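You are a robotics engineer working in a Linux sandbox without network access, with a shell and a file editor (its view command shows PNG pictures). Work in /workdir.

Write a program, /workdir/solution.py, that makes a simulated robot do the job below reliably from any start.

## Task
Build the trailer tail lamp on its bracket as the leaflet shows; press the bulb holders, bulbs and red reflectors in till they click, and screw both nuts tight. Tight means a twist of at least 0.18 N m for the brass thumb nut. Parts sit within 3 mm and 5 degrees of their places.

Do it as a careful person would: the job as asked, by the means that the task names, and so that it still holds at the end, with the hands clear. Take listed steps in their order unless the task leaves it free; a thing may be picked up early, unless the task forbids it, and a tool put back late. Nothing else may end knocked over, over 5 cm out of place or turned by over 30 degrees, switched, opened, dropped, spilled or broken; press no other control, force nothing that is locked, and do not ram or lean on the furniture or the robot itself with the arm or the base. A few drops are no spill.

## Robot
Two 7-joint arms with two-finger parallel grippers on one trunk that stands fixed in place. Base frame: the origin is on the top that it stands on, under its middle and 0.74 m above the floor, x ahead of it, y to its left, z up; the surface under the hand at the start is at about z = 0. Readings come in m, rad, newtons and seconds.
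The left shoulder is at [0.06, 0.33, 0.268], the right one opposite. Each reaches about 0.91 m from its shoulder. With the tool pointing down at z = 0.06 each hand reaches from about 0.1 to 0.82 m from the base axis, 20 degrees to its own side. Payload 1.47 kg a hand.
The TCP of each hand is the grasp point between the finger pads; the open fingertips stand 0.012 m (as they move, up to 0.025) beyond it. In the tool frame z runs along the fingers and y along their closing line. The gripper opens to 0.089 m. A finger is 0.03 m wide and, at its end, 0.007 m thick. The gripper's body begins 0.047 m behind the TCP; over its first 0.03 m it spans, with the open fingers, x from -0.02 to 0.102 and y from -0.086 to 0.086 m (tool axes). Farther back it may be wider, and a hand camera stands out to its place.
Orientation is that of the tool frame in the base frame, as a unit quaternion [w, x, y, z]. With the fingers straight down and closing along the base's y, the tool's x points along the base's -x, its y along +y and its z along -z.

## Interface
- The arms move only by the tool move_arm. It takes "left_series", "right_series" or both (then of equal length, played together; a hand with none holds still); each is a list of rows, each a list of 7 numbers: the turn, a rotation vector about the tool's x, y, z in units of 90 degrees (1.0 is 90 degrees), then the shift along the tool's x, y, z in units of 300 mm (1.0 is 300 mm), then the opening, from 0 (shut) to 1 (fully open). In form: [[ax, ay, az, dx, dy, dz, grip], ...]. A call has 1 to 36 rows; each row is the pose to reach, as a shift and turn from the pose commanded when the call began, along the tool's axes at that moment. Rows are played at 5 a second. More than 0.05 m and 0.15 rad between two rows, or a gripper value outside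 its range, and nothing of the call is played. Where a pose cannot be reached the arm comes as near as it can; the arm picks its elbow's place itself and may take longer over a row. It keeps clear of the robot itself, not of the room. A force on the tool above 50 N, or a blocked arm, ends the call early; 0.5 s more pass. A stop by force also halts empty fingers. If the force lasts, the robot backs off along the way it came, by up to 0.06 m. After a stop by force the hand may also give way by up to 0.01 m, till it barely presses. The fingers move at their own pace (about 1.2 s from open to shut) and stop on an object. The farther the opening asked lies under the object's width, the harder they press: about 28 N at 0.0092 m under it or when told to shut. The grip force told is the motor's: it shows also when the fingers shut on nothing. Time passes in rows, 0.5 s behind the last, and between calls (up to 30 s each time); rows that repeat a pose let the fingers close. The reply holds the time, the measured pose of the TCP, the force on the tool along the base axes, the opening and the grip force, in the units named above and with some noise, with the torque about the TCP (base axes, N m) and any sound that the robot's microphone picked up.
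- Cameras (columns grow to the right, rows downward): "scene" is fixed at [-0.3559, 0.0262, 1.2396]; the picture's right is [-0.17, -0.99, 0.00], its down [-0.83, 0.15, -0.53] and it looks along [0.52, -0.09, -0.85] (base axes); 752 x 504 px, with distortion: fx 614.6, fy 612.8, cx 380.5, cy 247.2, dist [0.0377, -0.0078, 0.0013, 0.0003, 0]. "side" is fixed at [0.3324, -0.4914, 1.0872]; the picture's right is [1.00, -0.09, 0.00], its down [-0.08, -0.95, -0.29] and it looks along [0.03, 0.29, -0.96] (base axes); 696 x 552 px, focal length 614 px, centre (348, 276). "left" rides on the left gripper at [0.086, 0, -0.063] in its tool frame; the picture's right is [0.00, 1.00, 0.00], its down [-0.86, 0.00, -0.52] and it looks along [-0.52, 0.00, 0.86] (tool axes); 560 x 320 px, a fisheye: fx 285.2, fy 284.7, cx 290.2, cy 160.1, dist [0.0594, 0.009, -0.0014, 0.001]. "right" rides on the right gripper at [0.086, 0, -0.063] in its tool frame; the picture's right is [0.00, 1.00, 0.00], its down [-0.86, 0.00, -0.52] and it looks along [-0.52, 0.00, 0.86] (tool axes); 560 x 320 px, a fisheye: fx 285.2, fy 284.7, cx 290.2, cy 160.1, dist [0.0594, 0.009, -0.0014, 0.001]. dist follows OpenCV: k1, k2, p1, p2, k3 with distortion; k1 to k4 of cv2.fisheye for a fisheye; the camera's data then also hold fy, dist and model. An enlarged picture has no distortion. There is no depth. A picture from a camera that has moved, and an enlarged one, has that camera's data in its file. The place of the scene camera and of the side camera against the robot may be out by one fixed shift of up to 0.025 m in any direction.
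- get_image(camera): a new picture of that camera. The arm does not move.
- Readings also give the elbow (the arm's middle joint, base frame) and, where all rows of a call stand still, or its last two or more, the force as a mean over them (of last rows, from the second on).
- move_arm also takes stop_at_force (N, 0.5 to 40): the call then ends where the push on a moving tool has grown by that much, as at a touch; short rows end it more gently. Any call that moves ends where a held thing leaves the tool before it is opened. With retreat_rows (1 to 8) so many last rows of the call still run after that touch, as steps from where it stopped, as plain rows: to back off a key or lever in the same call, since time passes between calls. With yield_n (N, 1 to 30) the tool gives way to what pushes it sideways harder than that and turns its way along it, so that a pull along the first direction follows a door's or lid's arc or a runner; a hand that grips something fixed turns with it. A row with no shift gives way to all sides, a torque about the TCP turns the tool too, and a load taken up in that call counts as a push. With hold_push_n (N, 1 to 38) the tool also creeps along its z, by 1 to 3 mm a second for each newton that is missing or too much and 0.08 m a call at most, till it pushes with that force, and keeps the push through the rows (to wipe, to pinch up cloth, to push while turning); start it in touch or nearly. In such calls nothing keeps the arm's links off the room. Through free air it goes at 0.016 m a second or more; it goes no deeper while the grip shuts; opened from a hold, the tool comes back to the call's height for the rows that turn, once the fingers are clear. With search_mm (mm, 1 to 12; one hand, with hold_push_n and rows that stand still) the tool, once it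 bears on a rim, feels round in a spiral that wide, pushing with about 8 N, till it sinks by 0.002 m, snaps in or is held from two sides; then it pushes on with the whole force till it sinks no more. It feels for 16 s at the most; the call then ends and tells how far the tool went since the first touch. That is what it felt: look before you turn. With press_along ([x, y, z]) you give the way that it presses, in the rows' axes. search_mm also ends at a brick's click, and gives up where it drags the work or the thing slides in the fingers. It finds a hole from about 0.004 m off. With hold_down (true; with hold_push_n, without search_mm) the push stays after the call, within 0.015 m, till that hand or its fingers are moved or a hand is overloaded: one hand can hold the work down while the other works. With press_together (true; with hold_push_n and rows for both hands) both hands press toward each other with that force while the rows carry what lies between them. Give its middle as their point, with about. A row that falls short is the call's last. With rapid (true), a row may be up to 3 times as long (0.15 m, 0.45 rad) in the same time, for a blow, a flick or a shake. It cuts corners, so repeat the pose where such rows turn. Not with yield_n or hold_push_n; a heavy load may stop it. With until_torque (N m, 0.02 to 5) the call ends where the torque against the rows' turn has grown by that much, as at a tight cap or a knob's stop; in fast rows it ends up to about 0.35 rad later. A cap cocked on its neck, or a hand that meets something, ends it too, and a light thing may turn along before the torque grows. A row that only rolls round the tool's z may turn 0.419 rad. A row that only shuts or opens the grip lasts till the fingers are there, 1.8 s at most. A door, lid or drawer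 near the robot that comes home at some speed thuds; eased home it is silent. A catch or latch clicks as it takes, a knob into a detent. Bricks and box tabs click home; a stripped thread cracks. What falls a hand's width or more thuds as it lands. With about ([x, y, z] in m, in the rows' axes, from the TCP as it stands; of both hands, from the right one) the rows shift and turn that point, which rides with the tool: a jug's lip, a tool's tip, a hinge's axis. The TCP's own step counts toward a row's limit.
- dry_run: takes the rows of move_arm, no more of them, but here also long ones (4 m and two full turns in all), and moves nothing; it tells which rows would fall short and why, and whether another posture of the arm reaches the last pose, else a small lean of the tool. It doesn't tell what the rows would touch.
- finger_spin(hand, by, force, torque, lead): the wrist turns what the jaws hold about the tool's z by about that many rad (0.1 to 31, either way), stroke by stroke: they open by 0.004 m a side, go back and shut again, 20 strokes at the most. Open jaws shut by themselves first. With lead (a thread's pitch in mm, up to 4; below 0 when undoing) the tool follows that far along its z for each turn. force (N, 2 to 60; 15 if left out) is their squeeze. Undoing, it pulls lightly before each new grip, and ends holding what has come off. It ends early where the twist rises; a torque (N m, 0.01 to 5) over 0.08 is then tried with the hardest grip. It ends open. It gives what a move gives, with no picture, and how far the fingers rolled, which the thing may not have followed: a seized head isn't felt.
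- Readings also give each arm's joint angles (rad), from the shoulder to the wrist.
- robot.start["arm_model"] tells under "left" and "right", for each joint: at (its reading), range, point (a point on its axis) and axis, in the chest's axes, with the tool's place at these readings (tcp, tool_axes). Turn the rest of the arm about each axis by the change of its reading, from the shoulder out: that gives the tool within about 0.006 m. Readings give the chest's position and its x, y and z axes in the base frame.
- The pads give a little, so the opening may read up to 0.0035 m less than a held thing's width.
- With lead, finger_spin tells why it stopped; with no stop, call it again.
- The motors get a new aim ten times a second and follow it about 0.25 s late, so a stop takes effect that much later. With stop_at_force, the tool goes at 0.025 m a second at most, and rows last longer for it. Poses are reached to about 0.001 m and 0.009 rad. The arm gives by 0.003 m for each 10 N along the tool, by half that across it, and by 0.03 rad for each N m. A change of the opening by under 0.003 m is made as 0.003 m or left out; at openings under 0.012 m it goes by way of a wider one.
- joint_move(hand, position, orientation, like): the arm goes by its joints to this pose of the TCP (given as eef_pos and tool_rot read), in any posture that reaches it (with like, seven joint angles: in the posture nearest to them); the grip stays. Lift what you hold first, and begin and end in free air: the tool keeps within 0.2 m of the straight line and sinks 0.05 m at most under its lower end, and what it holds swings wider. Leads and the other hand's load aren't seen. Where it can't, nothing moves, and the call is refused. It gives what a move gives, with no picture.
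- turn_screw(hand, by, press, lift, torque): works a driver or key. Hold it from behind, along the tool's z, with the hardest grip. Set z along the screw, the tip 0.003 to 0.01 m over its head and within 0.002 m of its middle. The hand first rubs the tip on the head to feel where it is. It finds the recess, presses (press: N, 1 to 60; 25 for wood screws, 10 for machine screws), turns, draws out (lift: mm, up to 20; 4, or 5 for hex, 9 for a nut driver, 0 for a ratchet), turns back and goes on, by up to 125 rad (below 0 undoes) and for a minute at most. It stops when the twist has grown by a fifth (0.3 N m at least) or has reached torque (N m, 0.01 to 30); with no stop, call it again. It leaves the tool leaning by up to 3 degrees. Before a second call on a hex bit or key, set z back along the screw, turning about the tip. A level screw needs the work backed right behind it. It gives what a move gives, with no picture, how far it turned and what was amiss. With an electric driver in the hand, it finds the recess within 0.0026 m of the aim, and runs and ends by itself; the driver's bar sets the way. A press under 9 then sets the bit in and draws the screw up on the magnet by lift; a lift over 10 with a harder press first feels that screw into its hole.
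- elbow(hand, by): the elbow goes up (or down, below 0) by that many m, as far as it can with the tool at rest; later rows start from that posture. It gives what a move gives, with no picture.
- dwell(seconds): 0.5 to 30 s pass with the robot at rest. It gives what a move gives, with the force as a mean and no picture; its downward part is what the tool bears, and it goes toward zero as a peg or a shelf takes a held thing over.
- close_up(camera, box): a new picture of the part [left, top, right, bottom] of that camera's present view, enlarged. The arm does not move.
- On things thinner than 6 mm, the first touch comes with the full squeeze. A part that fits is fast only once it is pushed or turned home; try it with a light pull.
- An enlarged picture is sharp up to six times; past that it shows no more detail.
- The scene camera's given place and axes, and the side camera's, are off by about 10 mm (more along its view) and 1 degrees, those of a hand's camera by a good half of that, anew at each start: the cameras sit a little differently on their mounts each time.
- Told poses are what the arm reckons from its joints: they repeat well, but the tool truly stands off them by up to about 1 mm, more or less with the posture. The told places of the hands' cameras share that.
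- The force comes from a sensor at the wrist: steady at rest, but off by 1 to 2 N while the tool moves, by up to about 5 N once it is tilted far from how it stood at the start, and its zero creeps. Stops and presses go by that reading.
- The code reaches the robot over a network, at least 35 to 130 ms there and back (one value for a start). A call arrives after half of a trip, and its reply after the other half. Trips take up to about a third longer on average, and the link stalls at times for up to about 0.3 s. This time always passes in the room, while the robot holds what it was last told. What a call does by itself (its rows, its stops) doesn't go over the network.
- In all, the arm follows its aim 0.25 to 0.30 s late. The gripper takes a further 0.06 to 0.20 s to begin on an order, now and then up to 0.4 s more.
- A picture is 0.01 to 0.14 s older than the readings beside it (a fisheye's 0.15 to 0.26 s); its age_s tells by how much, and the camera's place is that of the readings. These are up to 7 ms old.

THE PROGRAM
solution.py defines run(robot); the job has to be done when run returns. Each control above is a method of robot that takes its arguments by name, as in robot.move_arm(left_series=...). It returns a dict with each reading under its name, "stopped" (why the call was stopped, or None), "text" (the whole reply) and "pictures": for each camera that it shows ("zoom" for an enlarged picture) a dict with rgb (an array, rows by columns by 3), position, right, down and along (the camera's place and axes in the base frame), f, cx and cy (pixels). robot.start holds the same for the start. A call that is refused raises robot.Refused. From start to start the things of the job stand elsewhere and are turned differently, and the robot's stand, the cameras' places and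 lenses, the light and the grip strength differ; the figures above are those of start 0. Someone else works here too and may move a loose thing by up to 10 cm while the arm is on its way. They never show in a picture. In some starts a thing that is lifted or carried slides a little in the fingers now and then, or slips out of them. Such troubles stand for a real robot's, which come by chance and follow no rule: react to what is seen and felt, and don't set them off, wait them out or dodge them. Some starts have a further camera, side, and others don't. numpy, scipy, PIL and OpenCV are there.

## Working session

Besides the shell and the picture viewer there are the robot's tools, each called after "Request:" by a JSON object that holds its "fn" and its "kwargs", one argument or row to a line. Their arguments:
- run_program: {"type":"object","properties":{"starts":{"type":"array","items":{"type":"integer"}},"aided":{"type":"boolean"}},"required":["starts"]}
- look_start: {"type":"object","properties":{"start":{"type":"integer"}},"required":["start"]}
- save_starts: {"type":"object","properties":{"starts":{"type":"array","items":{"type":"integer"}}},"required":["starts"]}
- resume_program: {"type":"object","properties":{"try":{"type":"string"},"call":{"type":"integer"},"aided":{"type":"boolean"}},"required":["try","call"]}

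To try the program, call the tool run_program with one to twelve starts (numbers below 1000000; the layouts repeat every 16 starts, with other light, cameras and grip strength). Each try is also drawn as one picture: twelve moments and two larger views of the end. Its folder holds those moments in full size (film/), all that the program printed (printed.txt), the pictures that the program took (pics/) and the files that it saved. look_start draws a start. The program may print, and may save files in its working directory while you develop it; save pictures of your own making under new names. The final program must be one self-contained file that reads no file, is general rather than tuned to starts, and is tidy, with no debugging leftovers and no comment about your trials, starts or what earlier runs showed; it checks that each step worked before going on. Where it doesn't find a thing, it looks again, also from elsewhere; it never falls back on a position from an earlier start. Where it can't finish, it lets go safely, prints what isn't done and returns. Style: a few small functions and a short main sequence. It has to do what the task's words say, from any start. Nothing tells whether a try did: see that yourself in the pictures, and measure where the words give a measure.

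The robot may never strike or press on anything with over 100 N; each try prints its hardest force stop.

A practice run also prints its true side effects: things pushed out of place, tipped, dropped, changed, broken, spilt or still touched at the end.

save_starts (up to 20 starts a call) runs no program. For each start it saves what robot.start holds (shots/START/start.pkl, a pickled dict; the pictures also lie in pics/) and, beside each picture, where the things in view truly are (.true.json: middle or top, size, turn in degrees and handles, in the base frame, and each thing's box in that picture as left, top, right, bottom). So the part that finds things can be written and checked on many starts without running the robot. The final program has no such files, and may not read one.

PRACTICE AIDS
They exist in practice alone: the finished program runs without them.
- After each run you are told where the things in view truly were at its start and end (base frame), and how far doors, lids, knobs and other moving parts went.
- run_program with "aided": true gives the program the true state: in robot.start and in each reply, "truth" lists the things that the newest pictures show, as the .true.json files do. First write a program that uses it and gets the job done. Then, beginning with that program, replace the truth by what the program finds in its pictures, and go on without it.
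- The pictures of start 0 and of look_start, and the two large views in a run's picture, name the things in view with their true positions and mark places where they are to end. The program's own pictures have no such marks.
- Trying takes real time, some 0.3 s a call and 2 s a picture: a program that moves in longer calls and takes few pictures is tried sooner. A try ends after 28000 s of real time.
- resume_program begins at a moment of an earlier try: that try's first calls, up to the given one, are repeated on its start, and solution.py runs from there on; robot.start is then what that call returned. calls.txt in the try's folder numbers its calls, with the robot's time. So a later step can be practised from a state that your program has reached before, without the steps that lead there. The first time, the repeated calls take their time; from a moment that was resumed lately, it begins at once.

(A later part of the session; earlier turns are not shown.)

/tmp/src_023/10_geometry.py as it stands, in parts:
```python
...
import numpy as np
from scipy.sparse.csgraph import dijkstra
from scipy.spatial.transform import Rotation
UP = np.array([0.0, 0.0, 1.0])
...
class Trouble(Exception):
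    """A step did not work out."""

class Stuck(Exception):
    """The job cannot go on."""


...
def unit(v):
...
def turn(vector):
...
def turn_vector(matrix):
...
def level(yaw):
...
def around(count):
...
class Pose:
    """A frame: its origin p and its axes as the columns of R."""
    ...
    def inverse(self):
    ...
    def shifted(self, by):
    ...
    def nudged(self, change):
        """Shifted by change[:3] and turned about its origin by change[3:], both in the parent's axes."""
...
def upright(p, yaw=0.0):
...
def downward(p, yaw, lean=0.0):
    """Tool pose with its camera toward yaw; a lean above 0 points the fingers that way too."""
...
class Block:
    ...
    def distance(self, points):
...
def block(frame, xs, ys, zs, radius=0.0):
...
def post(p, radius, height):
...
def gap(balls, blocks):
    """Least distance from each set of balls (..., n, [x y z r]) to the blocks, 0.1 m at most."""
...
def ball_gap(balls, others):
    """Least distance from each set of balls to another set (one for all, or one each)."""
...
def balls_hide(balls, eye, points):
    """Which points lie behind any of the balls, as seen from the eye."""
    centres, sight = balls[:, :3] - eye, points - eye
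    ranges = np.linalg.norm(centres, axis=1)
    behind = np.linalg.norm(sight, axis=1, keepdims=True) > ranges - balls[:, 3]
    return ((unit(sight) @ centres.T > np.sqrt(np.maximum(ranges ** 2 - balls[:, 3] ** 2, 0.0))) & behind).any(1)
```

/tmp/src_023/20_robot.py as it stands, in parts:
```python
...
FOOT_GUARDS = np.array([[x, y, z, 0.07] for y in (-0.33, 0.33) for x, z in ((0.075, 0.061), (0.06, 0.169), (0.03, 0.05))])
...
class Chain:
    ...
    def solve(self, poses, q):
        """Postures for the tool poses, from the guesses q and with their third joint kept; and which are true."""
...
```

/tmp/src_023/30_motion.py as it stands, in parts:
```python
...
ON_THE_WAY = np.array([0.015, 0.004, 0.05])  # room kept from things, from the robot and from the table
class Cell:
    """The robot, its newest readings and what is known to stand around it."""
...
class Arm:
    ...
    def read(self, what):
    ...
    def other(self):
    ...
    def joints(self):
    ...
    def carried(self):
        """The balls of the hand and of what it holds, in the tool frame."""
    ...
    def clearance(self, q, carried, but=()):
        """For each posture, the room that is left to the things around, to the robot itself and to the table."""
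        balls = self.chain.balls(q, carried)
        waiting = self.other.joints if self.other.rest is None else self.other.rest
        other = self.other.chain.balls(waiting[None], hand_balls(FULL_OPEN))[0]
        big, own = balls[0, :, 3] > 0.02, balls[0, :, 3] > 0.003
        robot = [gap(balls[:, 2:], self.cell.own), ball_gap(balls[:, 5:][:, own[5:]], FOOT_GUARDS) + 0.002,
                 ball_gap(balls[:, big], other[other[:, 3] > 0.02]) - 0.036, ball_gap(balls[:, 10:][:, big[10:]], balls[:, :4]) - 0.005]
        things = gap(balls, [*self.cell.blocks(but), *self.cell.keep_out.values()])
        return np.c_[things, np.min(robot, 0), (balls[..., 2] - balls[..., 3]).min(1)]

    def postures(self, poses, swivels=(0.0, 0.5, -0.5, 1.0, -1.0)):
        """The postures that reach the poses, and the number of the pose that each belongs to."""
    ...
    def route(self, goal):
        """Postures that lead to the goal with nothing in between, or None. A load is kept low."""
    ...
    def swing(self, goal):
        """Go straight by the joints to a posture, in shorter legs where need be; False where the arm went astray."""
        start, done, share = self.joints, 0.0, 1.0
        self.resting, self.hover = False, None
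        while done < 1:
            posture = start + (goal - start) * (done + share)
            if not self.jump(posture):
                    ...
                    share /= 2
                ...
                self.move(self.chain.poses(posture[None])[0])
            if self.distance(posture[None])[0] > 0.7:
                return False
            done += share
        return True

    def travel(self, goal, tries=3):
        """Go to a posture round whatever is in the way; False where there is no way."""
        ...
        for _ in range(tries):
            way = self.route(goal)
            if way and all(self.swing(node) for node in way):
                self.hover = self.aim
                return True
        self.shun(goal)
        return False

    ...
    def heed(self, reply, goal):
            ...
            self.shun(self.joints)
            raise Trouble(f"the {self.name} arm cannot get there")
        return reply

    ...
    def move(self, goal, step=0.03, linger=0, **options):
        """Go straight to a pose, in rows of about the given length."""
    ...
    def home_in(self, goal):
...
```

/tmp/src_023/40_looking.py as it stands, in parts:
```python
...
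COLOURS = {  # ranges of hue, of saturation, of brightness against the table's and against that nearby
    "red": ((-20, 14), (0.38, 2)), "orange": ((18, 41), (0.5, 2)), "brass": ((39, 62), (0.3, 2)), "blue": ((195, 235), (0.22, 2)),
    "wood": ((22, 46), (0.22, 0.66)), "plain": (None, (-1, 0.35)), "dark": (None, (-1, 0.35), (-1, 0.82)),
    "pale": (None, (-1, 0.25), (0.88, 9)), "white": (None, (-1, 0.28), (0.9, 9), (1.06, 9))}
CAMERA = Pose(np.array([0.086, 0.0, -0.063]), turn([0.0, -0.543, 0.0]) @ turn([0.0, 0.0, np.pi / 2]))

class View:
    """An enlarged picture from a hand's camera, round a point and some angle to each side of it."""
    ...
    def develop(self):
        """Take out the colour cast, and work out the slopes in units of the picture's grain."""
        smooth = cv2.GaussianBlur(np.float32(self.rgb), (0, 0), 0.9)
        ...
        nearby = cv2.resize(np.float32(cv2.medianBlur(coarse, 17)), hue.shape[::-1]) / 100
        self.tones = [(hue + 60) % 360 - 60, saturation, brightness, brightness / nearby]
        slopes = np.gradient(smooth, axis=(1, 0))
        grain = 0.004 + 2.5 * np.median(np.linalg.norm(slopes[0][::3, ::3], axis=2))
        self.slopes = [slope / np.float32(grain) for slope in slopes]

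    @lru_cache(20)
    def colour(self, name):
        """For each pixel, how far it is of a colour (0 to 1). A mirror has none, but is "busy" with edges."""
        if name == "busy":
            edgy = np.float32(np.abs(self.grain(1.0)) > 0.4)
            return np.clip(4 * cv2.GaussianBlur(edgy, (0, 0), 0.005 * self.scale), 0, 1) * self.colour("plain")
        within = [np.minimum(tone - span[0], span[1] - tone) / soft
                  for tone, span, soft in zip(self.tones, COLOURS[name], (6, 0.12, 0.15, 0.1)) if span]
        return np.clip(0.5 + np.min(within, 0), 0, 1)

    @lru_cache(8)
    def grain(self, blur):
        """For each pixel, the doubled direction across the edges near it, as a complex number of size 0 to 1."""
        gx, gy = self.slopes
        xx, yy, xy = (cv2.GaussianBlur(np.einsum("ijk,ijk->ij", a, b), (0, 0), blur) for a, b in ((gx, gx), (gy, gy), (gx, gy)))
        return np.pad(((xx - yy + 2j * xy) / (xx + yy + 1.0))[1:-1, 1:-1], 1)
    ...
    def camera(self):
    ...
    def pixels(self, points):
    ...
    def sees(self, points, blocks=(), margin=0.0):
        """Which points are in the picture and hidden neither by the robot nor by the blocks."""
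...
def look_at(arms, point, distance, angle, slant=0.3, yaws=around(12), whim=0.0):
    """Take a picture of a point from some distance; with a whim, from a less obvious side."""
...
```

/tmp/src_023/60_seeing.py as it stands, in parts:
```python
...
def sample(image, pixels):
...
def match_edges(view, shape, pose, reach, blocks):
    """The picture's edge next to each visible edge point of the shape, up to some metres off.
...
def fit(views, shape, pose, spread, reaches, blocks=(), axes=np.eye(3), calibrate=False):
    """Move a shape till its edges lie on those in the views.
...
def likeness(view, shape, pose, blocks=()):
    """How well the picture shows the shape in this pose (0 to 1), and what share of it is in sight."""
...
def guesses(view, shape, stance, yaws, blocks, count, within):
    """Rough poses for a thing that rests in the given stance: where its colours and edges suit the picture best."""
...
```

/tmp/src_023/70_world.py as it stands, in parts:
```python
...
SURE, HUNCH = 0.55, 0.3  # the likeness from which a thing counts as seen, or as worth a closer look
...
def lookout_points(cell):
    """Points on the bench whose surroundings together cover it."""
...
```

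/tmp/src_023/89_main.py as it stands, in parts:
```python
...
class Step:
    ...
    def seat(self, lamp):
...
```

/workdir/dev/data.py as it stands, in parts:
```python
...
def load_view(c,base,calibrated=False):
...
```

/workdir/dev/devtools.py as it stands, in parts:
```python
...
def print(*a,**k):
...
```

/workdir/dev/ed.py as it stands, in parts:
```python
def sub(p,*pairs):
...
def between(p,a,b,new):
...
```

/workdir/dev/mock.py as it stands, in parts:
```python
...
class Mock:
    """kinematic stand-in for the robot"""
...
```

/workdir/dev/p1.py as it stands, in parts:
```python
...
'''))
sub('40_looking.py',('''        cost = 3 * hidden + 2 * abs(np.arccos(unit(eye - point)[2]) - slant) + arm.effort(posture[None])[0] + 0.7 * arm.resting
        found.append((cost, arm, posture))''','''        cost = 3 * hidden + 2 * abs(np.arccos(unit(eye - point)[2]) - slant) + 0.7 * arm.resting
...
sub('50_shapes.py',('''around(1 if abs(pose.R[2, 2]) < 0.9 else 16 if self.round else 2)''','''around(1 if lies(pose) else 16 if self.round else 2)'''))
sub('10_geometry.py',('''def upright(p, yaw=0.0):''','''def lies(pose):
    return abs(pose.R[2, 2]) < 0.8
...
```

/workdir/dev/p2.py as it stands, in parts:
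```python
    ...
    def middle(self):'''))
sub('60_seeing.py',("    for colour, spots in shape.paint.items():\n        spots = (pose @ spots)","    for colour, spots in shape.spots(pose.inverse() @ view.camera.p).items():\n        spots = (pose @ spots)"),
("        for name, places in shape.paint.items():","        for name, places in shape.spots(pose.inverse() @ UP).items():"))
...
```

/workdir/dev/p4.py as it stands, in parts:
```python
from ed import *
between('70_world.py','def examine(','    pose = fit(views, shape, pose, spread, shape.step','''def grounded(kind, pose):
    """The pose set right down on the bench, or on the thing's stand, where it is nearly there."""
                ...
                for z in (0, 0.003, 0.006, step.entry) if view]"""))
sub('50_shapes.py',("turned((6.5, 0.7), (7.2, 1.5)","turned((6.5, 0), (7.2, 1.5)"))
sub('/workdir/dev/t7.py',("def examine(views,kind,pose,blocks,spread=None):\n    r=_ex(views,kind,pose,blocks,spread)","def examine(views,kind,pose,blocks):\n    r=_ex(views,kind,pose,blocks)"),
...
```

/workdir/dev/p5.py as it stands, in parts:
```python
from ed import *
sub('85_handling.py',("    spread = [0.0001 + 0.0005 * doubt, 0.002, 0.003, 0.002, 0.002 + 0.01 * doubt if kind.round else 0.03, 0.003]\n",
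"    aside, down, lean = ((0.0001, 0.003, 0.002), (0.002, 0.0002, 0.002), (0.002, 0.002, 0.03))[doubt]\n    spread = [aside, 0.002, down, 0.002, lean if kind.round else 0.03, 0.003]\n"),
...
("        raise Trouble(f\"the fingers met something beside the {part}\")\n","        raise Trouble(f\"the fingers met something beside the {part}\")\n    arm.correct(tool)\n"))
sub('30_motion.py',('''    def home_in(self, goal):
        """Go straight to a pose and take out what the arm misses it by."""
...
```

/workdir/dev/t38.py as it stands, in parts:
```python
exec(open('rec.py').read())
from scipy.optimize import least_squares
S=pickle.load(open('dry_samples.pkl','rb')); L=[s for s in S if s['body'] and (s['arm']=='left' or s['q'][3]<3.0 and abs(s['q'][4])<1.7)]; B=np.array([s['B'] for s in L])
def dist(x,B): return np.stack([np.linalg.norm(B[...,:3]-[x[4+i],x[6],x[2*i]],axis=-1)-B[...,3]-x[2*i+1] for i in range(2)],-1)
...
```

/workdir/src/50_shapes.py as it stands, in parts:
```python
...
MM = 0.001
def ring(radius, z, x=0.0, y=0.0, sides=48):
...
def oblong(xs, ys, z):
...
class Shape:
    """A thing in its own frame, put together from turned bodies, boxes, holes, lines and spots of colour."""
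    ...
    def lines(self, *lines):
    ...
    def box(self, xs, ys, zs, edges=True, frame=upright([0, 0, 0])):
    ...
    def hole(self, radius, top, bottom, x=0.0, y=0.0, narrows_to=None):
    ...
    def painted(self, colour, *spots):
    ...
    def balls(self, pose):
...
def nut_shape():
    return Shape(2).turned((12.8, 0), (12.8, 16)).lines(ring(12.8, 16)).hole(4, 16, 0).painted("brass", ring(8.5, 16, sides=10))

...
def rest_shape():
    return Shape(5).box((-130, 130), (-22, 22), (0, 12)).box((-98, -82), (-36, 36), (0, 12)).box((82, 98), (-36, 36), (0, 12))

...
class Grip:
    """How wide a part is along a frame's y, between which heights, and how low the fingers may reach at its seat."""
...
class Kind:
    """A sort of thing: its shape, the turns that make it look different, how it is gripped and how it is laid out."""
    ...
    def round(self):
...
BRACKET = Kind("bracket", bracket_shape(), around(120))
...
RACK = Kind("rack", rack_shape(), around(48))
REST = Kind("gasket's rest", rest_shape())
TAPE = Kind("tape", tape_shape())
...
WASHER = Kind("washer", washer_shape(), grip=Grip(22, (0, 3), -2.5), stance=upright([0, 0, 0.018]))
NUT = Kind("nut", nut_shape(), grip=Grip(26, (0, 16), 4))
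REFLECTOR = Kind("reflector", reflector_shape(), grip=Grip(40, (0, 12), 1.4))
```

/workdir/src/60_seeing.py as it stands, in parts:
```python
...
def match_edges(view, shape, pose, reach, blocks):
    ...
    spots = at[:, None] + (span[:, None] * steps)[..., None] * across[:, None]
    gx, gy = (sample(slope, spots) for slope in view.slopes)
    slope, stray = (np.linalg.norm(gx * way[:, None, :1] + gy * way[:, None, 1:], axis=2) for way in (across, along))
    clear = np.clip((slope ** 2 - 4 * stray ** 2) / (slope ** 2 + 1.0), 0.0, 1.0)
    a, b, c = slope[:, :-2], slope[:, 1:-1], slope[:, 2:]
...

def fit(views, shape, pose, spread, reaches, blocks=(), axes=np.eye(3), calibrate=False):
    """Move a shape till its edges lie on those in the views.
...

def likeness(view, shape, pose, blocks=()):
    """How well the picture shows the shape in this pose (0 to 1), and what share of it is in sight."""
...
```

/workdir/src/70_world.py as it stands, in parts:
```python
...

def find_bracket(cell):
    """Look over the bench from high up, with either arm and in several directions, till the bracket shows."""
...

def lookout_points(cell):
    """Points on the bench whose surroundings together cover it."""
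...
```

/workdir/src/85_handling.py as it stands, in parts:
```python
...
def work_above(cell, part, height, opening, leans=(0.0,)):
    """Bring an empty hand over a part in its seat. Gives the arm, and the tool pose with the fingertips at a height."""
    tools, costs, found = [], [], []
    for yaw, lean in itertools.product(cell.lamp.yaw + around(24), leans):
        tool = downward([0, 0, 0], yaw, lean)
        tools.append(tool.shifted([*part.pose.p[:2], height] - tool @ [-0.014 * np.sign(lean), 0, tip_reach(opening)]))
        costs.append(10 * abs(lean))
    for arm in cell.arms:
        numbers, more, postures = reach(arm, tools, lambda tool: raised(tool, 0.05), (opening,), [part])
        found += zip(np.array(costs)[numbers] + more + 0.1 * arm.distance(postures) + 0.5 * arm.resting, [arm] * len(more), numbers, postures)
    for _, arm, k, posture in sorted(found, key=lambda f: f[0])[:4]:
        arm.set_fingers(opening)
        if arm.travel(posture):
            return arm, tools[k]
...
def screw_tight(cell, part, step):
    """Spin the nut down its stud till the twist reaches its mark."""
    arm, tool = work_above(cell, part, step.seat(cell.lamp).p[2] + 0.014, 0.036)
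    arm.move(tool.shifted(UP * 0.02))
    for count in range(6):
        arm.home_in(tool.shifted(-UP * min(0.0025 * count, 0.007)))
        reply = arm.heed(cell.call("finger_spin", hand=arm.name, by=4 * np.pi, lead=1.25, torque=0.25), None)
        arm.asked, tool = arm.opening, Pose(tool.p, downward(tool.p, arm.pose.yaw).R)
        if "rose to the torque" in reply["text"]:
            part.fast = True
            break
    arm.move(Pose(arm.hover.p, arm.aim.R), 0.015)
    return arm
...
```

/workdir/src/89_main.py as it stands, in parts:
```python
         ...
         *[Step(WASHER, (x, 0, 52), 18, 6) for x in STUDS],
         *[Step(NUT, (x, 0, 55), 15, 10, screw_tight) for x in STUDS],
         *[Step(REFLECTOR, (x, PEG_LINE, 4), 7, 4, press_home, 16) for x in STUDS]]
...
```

View /tmp/a.png

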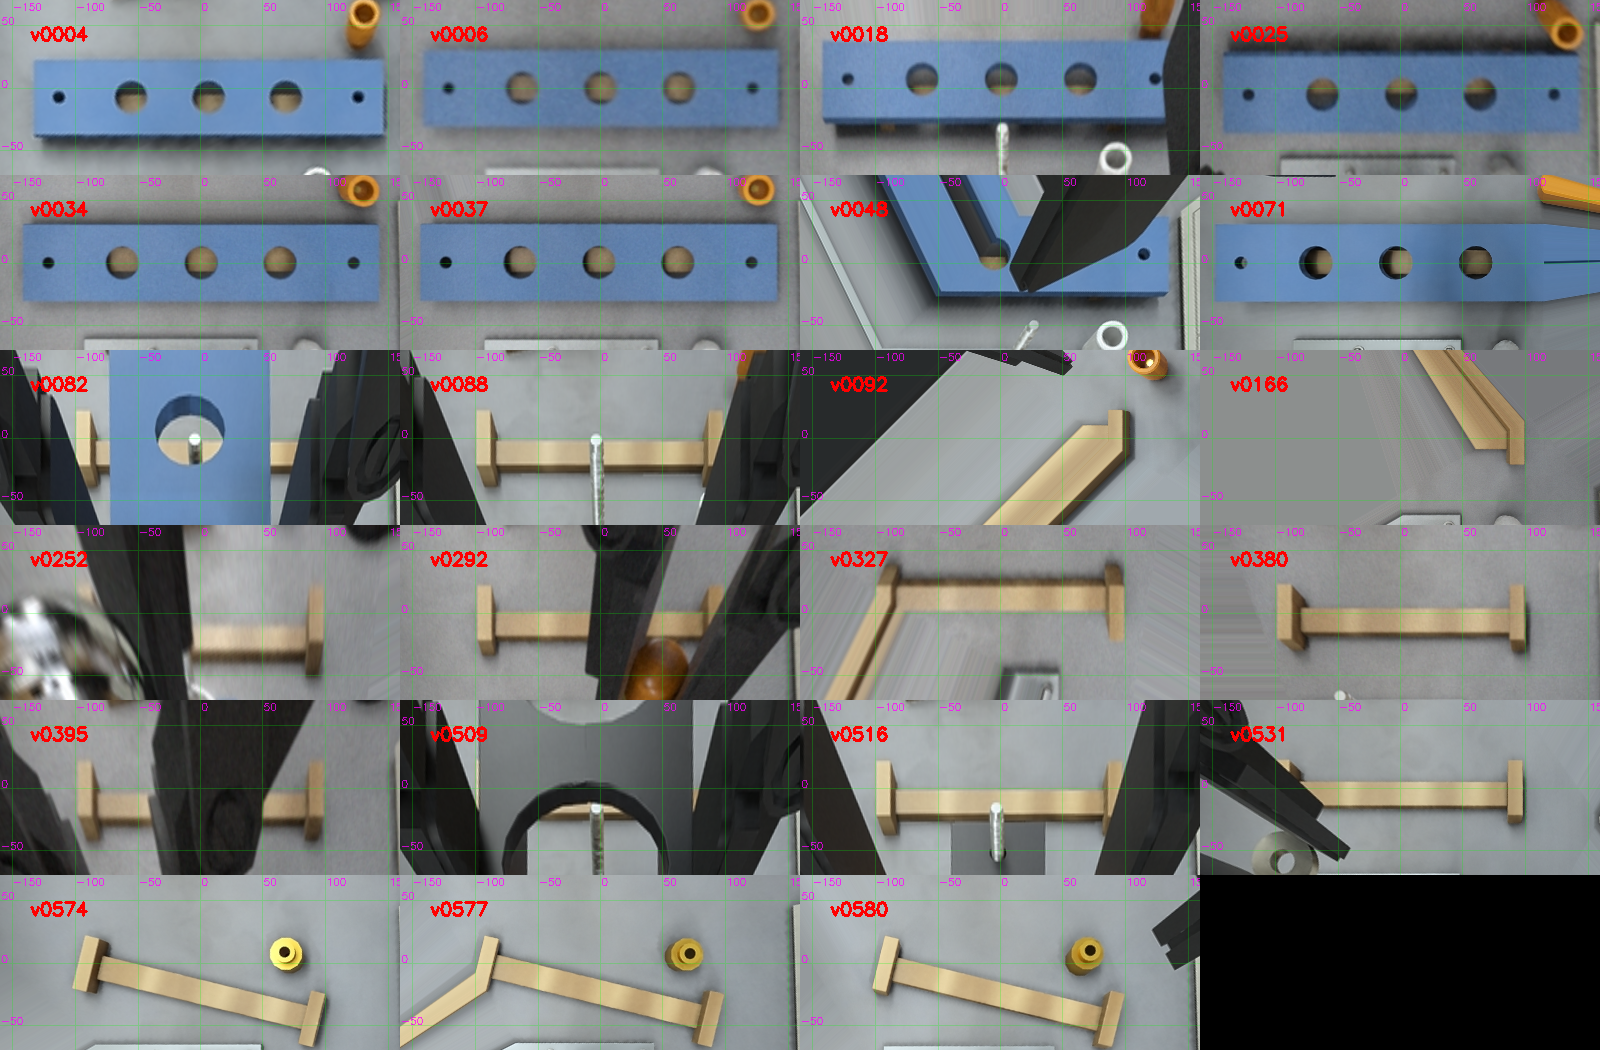

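```bash
cd /workdir/dev; export OMP_NUM_THREADS=1 OPENBLAS_NUM_THREADS=1; cp -r ../src /tmp/src_023b; cat > /tmp/p3.py <<'E'
exec(open('/workdir/dev/ed.py').read())
sub('10_geometry.py',
('from scipy.sparse.csgraph','from scipy.optimize import least_squares\nfrom scipy.sparse.csgraph'),
('''class Stuck(Exception):''','''class OutOfReach(Trouble):
    """An arm stopped short of where it was sent."""


class Stuck(Exception):'''),
('''    centres, sight = balls[:, :3] - eye, points - eye
    ranges = np.linalg.norm(centres, axis=1)
    behind = np.linalg.norm(sight, axis=1, keepdims=True) > ranges - balls[:, 3]
    return ((unit(sight) @ centres.T > np.sqrt(np.maximum(ranges ** 2 - balls[:, 3] ** 2, 0.0))) & behind).any(1)
''','''    centres, hidden = balls[:, :3] - eye, []
    ranges = np.linalg.norm(centres, axis=1)
    for sight in np.array_split(points - eye, 1 + len(points) // 4000):
        behind = np.linalg.norm(sight, axis=1, keepdims=True) > ranges - balls[:, 3]
        hidden.append(((unit(sight) @ centres.T > np.sqrt(np.maximum(ranges ** 2 - balls[:, 3] ** 2, 0.0))) & behind).any(1))
    return np.concatenate(hidden)
'''))
sub('30_motion.py',
('''        robot = [gap(balls[:, 2:], self.cell.own), ball_gap(balls[:, 5:][:, own[5:]], FOOT_GUARDS) + 0.002,
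                 ball_gap(balls[:, big], other[other[:, 3] > 0.02]) - 0.036, ball_gap''',
'''        guards = np.r_[FOOT_GUARDS, [[*self.other.chain.shoulder, 0.143]]]
        robot = [gap(balls[:, 2:], self.cell.own), ball_gap(balls[:, 5:][:, own[5:]], guards) + 0.002,
                 ball_gap(balls[:, big], other[other[:, 3] > 0.02]) - 0.051, ball_gap'''),
('''            way = self.route(goal)
            if way and all(self.swing(node) for node in way):
                self.hover = self.aim
                return True
''','''            way = self.route(goal)
            with suppress(OutOfReach):
                if way and (all(self.swing(node) for node in way) or self.stands_for(goal)):
                    self.hover = self.aim
                    return True
'''),
('''    def travel(self''','''    def stands_for(self, posture):
        """Whether the arm is clear of everything and holds the tool just as that posture would."""
        miss = self.chain.poses(posture[None])[0].inverse() @ self.pose
        close = np.linalg.norm(np.r_[miss.p, 0.1 * turn_vector(miss.R)]) < 0.005
        return close and self.clearance(self.joints[None], self.carried())[0, 0] > ON_THE_WAY[0]

    def travel(self'''),
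('''            if self.distance(posture[None])[0] > 0.7:
                return False
''','''            if self.distance(posture[None])[0] > 0.7:
                if np.linalg.norm(self.chain.poses(goal[None])[0].p - self.pose.p) < 0.03 and np.abs(goal - posture)[6] < 0.8:
                    self.move(self.chain.poses(goal[None])[0])
                return False
'''),
('raise Trouble(f"the {self.name} arm cannot get there")','raise OutOfReach(f"the {self.name} arm cannot get there")'))
sub('40_looking.py',
('''CAMERA = Pose''','''TONES = ((-60, 300, 6), (0, 1, 0.12), (0, 2.5, 0.15), (0, 2.5, 0.1))  # the scales of these four, and how softly a range ends
CAMERA = Pose'''),
('''        """Take out the colour cast, and work out the slopes in units of the picture's grain."""''',
 '''        """Take out the colour cast, and scale the picture so that its grain has a slope of about one."""'''),
('''        self.tones = [(hue + 60) % 360 - 60, saturation, brightness, brightness / nearby]
        slopes = np.gradient(smooth, axis=(1, 0))
        grain = 0.004 + 2.5 * np.median(np.linalg.norm(slopes[0][::3, ::3], axis=2))
        self.slopes = [slope / np.float32(grain) for slope in slopes]

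    @lru_cache(20)
''','''        tones = (hue + 60) % 360 - 60, saturation, brightness, brightness / nearby
        self.tones = [np.uint8(np.clip((tone - low) / (high - low), 0, 1) * 255 + 0.5) for tone, (low, high, _) in zip(tones, TONES)]
        self.image = smooth / np.float32(0.004 + 2.5 * np.median(np.linalg.norm(np.gradient(smooth[::3], axis=1), axis=2)))

    @lru_cache(4)
'''),
('''        if name == "busy":
            edgy = np.float32(np.abs(self.grain(1.0)) > 0.4)
            return np.clip(4 * cv2.GaussianBlur(edgy, (0, 0), 0.005 * self.scale), 0, 1) * self.colour("plain")
        within = [np.minimum(tone - span[0], span[1] - tone) / soft
                  for tone, span, soft in zip(self.tones, COLOURS[name], (6, 0.12, 0.15, 0.1)) if span]
        return np.clip(0.5 + np.min(within, 0), 0, 1)

    @lru_cache(8)
''','''        if name == "busy":
            return np.minimum(self.busy * np.float32(4 / 255), 1) * self.colour("plain")
        within = [cv2.LUT(tone, np.float32(np.clip(0.5 + (np.ptp(span) / 2 - np.abs(np.linspace(low, high, 256) - np.mean(span))) / soft, 0, 1)))
                  for tone, span, (low, high, soft) in zip(self.tones, COLOURS[name], TONES) if span]
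        return np.min(within, 0)

    @cached_property
    def busy(self):
        return cv2.GaussianBlur(np.uint8(255) * (np.abs(self.grain(1.0)) > 0.4), (0, 0), 0.005 * self.scale)

    @lru_cache(3)
'''),
('gx, gy = self.slopes','gx, gy = np.gradient(self.image, axis=(1, 0))'))
sub('50_shapes.py',
('''    return Shape(2).turned((12.8, 0), (12.8, 16)).lines(ring(12.8, 16)).hole(4, 16, 0).painted("brass", ring(8.5, 16, sides=10))''',
'''    shape = Shape(2).turned((8, 0), (8, 5)).turned((12.8, 5), (12.8, 18)).lines(ring(4.2, 0), ring(12.8, 5), ring(12.8, 18))
    return shape.hole(4.2, 18, 0).painted("brass", ring(9.5, 15, sides=10))'''),
('Grip(26, (0, 16), 4)','Grip(26, (5, 18), 6)'),
('''    return Shape(5).box((-130, 130), (-22, 22), (0, 12)).box((-98, -82), (-36, 36), (0, 12)).box((82, 98), (-36, 36), (0, 12))''',
'''    shape = Shape(4).box((-83, 83), (-9, 9), (0, 4)).box((-94, -83), (-22, 22), (0, 12)).box((83, 94), (-22, 22), (0, 12))
    return shape.painted("wood", oblong((-60, 60), (-3, 3), 4)[1:], oblong((-88, 88), (-15, 15), 10)[1:], np.zeros((1, 3)))'''),
('''Kind("gasket's rest", rest_shape())''','''Kind("gasket's rest", rest_shape(), around(72)[:36])'''))
sub('60_seeing.py',
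('''    gx, gy = (sample(slope, spots) for slope in view.slopes)
    slope, stray = (np.linalg.norm(gx * way[:, None, :1] + gy * way[:, None, 1:], axis=2) for way in (across, along))
''','''    slope, stray = (np.linalg.norm(sample(view.image, spots + way) - sample(view.image, spots - way), axis=2) / 2
                    for way in (across[:, None], along[:, None]))
'''))
between('60_seeing.py','def fit(views','def likeness(','''def fit(views, shape, pose, spread, reaches, blocks=(), axes=np.eye(3)):
    """Move a shape till its edges lie on those in the views. The spread tells how far it may be off: shifts and turns along the axes."""
    start, change, stiffness = pose, np.zeros(6), np.diag(np.array(spread) ** -2.0)
    for reach in reaches:
        terms = []
        for view in views:
            points, normals, clear, _ = match_edges(view, shape, pose, reach, blocks)
            sight = points - view.camera.p
            terms.append((np.c_[normals @ axes, np.cross(points - pose.p, normals) @ axes], (sight * normals).sum(1),
                          clear * min(1.0, 60 / (len(clear) + 1)), 0.25 * np.maximum(reach, 1.5 * np.linalg.norm(sight, axis=1) / view.f)))
        rows, misses, weights, noises = (np.concatenate(x) for x in zip(*terms))
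        step = np.zeros(6)
        for width in (4.0, 2.0, 1.5, 1.0, 1.0):
            w = weights / (noises ** 2 + ((misses + rows @ step) / width) ** 2)
            step = -np.linalg.solve((rows.T * w) @ rows + stiffness, (rows.T * w) @ misses + stiffness @ change)
        change += step
        pose = start.nudged(np.r_[axes @ change[:3], axes @ change[3:]])
    return pose


''')
between('70_world.py','def find_bracket(','def lookout_points(','''def bracket_in(view, yaws, within):
    """How well a view shows the bracket and in what pose, with a camera that may sit askew on the hand."""
    shape, reaches = BRACKET.shape, np.array([8, 8, 5, 3, 2, 1, 0.6]) * MM
    poses = [fit([view], shape, guess, [0.02, 0.02, 0.01, 0.02, 0.02, 0.05], reaches) for guess in guesses(view, shape, BRACKET.stance, yaws, (), 3, within)]
    return max([(np.prod(likeness(view, shape, pose)), pose) for pose in poses], key=lambda f: f[0], default=(0.0, None))


def find_bracket(cell):
    """Look over the bench from high up, with either arm and in several directions, till the bracket shows."""
    cell.keep_out = {"unseen": block(upright([0, 0, 0]), (-2, 2), (-2, 2), (0, 0.27))}
    arms, views = sorted(cell.arms, key=lambda arm: abs(arm.pose.p[1])), []
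    for inward, lean in ((0.45, 0.6), (0.2, 0.75), (0.6, 0.35), (0.0, 0.5)):
        for arm in arms + arms[:1]:
            bearing = -inward * np.sign(arm.chain.shoulder[1])
            lookout = downward(arm.chain.shoulder * [1, 1, 0] + level(bearing) * 0.27 + UP * 0.44, bearing, lean)
            for posture in arm.postures([lookout], (0.0,))[0]:
                if np.linalg.norm(arm.pose.p - lookout.p) > 0.02:
                    arm.travel(posture, tries=3)
        views += [View(arm, arm.pose @ CAMERA @ [0, -0.05, 1], 0.75) for arm in arms]
        score, pose = max((bracket_in(view, BRACKET.yaws, post([0, 0, -1], 0.9, 2)) for view in views[-2:]), key=lambda f: f[0])
        if score > SURE:
            return upright(pose.p * [1, 1, 0], pose.yaw), views
    raise Trouble("the bracket is nowhere to be seen")


def calibrate(arm, views, lamp):
    """Work out from pictures of the bracket how the camera sits on the hand; gives the bracket's pose, or None."""
    points, sightings = BRACKET.shape.skin, []
    for view in views:
        if view.arm is arm and view.sees(lamp @ points).mean() > 0.6:
            score, pose = bracket_in(view, lamp.yaw + np.array([-0.04, 0.0, 0.04]), post(lamp.p - UP, 0.09, 2))
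            if score > 0.8 * SURE:
                shown = points[view.sees(pose @ points)]
                sightings.append((view, shown, view.pixels(pose @ shown)))

    def misses(x):
        arm.camera_error, pose = Pose(x[3:6], turn(x[6:])), upright([x[0], x[1], 0], x[2])
        return np.concatenate([x[3:] * 20] + [(view.pixels(pose @ shown) - seen).ravel() for view, shown, seen in sightings])

    sides = np.array([unit(view.tool.R[:2, 0]) for view, _, _ in sightings])
    if len(sides) < 3 or (sides @ sides.T).min() > 0.3:
        return None
    x = least_squares(misses, np.r_[lamp.p[:2], lamp.yaw, np.zeros(6)], loss="soft_l1", x_scale=0.01).x
    return upright([x[0], x[1], 0], x[2]) if np.median(np.abs(misses(x))) < 1.5 else None


def look_round(arm, lamp, offset):
    """Pictures of the bracket from three sides."""
    sides = around(3)[:, None] + offset + [-0.6, -0.2, 0.2, 0.6]
    return list(filter(None, [look_at([arm], lamp @ [0, -0.02, 0], 0.3, 0.55, 0.45, yaws) for yaws in sides]))


''')
sub('70_world.py',
('''    for arm in cell.arms:
        views += [look_at([arm], lamp @ [0, -0.02, 0], 0.3, 0.55, 0.45, side + np.array([-0.6, -0.2, 0.2, 0.6])) for side in around(3)]
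        views += [look_at([arm], point, 0.42, 0.55, 0.35) for point in lookout_points(cell) if (point[1] > 0) == (arm.name == "left")]
    views = [view for view in views if view]
    left, right = (calibrate(arm, views, lamp) for arm in cell.arms)
''','''    found = []
    for arm in cell.arms:
        points = [point for point in lookout_points(cell) if (point[1] > 0) == (arm.name == "left")]
        views += look_round(arm, lamp, 0.0) + list(filter(None, [look_at([arm], point, 0.42, 0.55, 0.35) for point in points]))
        found.append(calibrate(arm, views, lamp) or calibrate(arm, views + look_round(arm, lamp, 1.0), lamp))
        if not found[-1]:
            raise Trouble(f"the {arm.name} camera does not agree with itself on the bracket")
    left, right = found
'''))
sub('85_handling.py',
('''step.seat(cell.lamp).p[2] + 0.014, 0.036)
    arm.move(tool.shifted(UP * 0.02))
    for count in range(6):
        arm.home_in(tool.shifted(-UP * min(0.0025 * count, 0.007)))
''','''step.seat(cell.lamp).p[2] + 0.01, 0.036)
    arm.move(tool.shifted(UP * 0.025))
    turned = 0.0
    while turned < 20 * np.pi and not part.fast:
        arm.home_in(tool)
'''),
('''        if "rose to the torque" in reply["text"]:
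            part.fast = True
            break
''','''        turned, part.fast = turned + max(abs(reply["fingers rolled"]), 3.0), "rose to the torque" in reply["text"]
'''))
sub('89_main.py',('(x, 0, 55), 15, 10, screw_tight','(x, 0, 55), 15, 11, screw_tight'))
E
python3 /tmp/p3.py; cat lib.py; cat > t46.py <<'E'
exec(open('data.py').read()); import sys,time
from multiprocessing import Pool
def job(d):
    c=Cell(Mock(int(d.split('start')[-1])%16,globals())); out=d[-11:]; fs=sorted(glob.glob(d+'/v0*.pkl')); D=[pickle.load(open(f,'rb')) for f in fs[:40]]
    pre=[f for f,x in zip(fs,D) if not np.any(x['error'][0])]; views=[load_view(c,f[:-4]) for f in pre]
    old={x['arm']:Pose(*x['error']) for f in fs for x in [pickle.load(open(f,'rb'))] if np.any(x['error'][0])}
    t=time.time(); score,pose=max((bracket_in(v,BRACKET.yaws,post([0,0,-1],.9,2)) for v in views[:2]),key=lambda f:f[0]); lamp=upright(pose.p*[1,1,0],pose.yaw); out+=f' first {score:.2f} {lamp.p[:2].round(3)}'
    global least_squares
    import scipy.optimize as so
    for arm in c.arms:
        info=[]
        def least_squares(f,x,**k): r=so.least_squares(f,x,**k); info.append(f'n{len(r.fun)} med{np.median(np.abs(r.fun)):.2f} max{np.abs(r.fun).max():.1f}'); return r
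        L=calibrate(arm,views,lamp); out+=f' | {L and (L.p[:2]*1000).round(1)} {info}'
        if L and arm.name in old:
            P=np.array([0,0.02,.15]); out+=f' diff{((arm.camera_error@P-old[arm.name]@P)*1000).round(1)}'
    return out+f' {time.time()-t:.0f}s'
with Pool(2,maxtasksperchild=1) as p:
    for r in p.imap(job,sorted(glob.glob('/workdir/runs/02[03]_start*'))): print(r,flush=True) 
E
sed -i 's/lamp=upright(pose.p/lamp=upright(pose.p/' t46.py; timeout 560 python3 t46.py
```

```text
import glob,sys
sys.tracebacklimit=8; pass
for _f in sorted(glob.glob('/workdir/src/[0-8]*.py')): exec(compile(open(_f).read(),_f,'exec'))
np.set_printoptions(precision=4,suppress=True,linewidth=170)
020_start48 first 0.90 [ 0.407 -0.177] | [ 402.2 -162.6] ['n2286 med0.16 max0.6'] | [ 403.  -163.2] ['n2646 med0.18 max1.3'] diff[-0.1 -0.  -0.5] 4s
020_start50 first 0.90 [0.407 0.166] | [403.2 162.3] ['n3044 med0.15 max0.8'] diff[ 0.1  0.1 -0.2] | [403.3 162.3] ['n1874 med0.12 max0.5'] diff[ 0.  -0.  -0.1] 5s
020_start51 first 0.89 [0.397 0.161] | [402.3 160.5] ['n2998 med0.29 max2.0'] diff[ 0.3  0.3 -0.3] | [402.5 161.6] ['n1898 med0.17 max0.9'] diff[ 0.3 -0.3  0.3] 5s
020_start53 first 0.89 [ 0.359 -0.044] | [371.5 -49.2] ['n2782 med0.16 max0.8'] diff[-0.1  0.2 -0. ] | [370.5 -49.4] ['n2796 med0.14 max1.0'] diff[-0.2  0.2 -0.1] 4s
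020_start56 first 0.92 [ 0.373 -0.053] | [369.3 -52.2] ['n2756 med0.19 max1.6'] diff[-0.1  0.2 -0. ] | [369.9 -50.2] ['n2170 med0.14 max0.9'] diff[ 0.   0.2 -0.1] 4s
023_start64 first 0.91 [ 0.406 -0.164] | [ 403.2 -162. ] ['n2298 med0.16 max0.7'] diff[-0.1 -0.2 -0.1] | [ 403.2 -162.8] ['n2664 med0.29 max1.4'] diff[-0.1  0.1  0. ] 4s
023_start65 first 0.88 [ 0.219 -0.244] | None [] | None [] 3s
023_start67 first 0.87 [0.387 0.161] | [403.1 162.3] ['n3064 med0.12 max1.1'] | [402.3 163. ] ['n1876 med0.11 max0.5'] 4s
023_start68 first 0.92 [0.369 0.201] | [370.2 199.5] ['n2412 med0.18 max1.4'] | [370.5 199.8] ['n1880 med0.15 max0.6'] 4s
023_start70 first 0.89 [ 0.217 -0.255] | [ 219.1 -250. ] ['n1410 med0.27 max1.1'] diff[0.2 0.1 0.1] | [ 219.8 -250.8] ['n2766 med0.23 max1.0'] diff[ 0.1 -0.   0.2] 3s
023_start73 first 0.92 [ 0.326 -0.057] | [320.6 -50. ] ['n2778 med0.17 max1.4'] diff[-0.   0.1 -0.1] | [319.3 -49.9] ['n2160 med0.13 max1.2'] diff[ 0.1  0.2 -0.2] 3s
023_start74 first 0.91 [ 0.374 -0.054] | [371. -50.] ['n2210 med0.14 max0.6'] diff[-0.1 -0.1 -0.1] | [370.4 -49.4] ['n2162 med0.15 max1.0'] diff[-0.1  0.2 -0.1] 4s
023_start75 first 0.88 [ 0.314 -0.052] | [321.2 -47.6] ['n2776 med0.19 max1.1'] diff[ 0.   0.1 -0.3] | [320.1 -50.1] ['n2184 med0.10 max0.6'] diff[ 0.1  0.1 -0.1] 4s
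023_start76 first 0.89 [0.388 0.158] | [401.9 163.3] ['n3048 med0.18 max0.7'] | [403.  162.5] ['n1850 med0.08 max0.6'] 4s
023_start77 first 0.91 [0.373 0.2  ] | [369.8 198.3] ['n2638 med0.22 max1.1'] diff[ 0.   0.2 -0.4] | [369.9 199.3] ['n1878 med0.17 max0.9'] diff[ 0.   0.2 -0.3] 4s
023_start78 first 0.91 [ 0.37  -0.054] | [369.9 -50.2] ['n2118 med0.11 max1.0'] diff[ 0.   0.2 -0.3] | [369.7 -50. ] ['n2138 med0.19 max0.8'] diff[ 0.   0.1 -0.1] 4s
023_start79 first 0.91 [0.397 0.166] | [402.6 162.3] ['n3108 med0.13 max0.8'] diff[ 0.1 -0.  -0. ] | [402.8 162.7] ['n1882 med0.11 max0.5'] diff[ 0.  -0.1 -0.1] 4s
```

```bash
cd /workdir && ls src dev runs | head -150 && wc src/*.py && cat dev/mk.sh
```

```text
dev:
ba.py
base0.py
bound.pkl
data.py
devtools.py
dry_samples.pkl
e1.py
e10.py
e11.py
e12.py
e13.py
e2.py
e3.py
e4.py
e5.py
e6.py
e7.py
e8.py
e9.py
ed.py
exp_common.py
lg.sh
lib.py
log.sh
mk.sh
mock.py
p1.py
p2.py
p3.py
p4.py
p5.py
rec.py
sheet.py
t1.py
t10.py
t11.py
t12.py
t13.py
t14.py
t15.py
t16.py
t17.py
t2.py
t20.py
t21.py
t22.py
t23.py
t24.py
t25.py
t26.py
t27.py
t28.py
t29.py
t3.py
t30.py
t31.py
t32.py
t33.py
t34.py
t35.py
t36.py
t37.py
t38.py
t39.py
t4.py
t40.py
t41.py
t42.py
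t43.py
t44.py
t45.py
t46.py
t47.py
t48.py
t5.py
t6.py
t7.py
t8.py
t9.py
tune.py
util.py

runs:
002_start0
004_start24
005_start24
006_start24
007_start8
008_start8
009_start8
010_start8
011_start8
012_start8
013_start8
014_start8
015_start0
015_start1
016_start34
016_start35
016_start36
016_start37
016_start38
016_start39
016_start41
016_start43
016_start44
016_start45
016_start46
016_start47
017_start15
017_start2
017_start4
017_start8
018_start2
018_start8
019_start1
020_start48
020_start50
020_start51
020_start53
020_start56
021_start2
021_start5
021_start8
022_start38
023_start64
023_start65
023_start67
023_start68
023_start70
023_start73
023_start74
023_start75
023_start76
023_start77
023_start78
023_start79

src:
10_geometry.py
20_robot.py
30_motion.py
40_looking.py
50_shapes.py
60_seeing.py
70_world.py
80_planning.py
85_handling.py
89_main.py
  173   690  5551 src/10_geometry.py
  112   863  6335 src/20_robot.py
  257  1531 13456 src/30_motion.py
  121   931  7420 src/40_looking.py
  231  1427 11276 src/50_shapes.py
  107   850  6439 src/60_seeing.py
  226  1593 12060 src/70_world.py
  186  1306  9655 src/80_planning.py
  199  1094  9153 src/85_handling.py
   83   439  3601 src/89_main.py
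 1695 10724 84946 total
#!/bin/bash
# mk.sh exp.py : library + dev tools + experiment -> solution.py
cd /workdir; cat src/[0-8]*.py dev/devtools.py "$@" > solution.py; python3 -m py_compile solution.py
```

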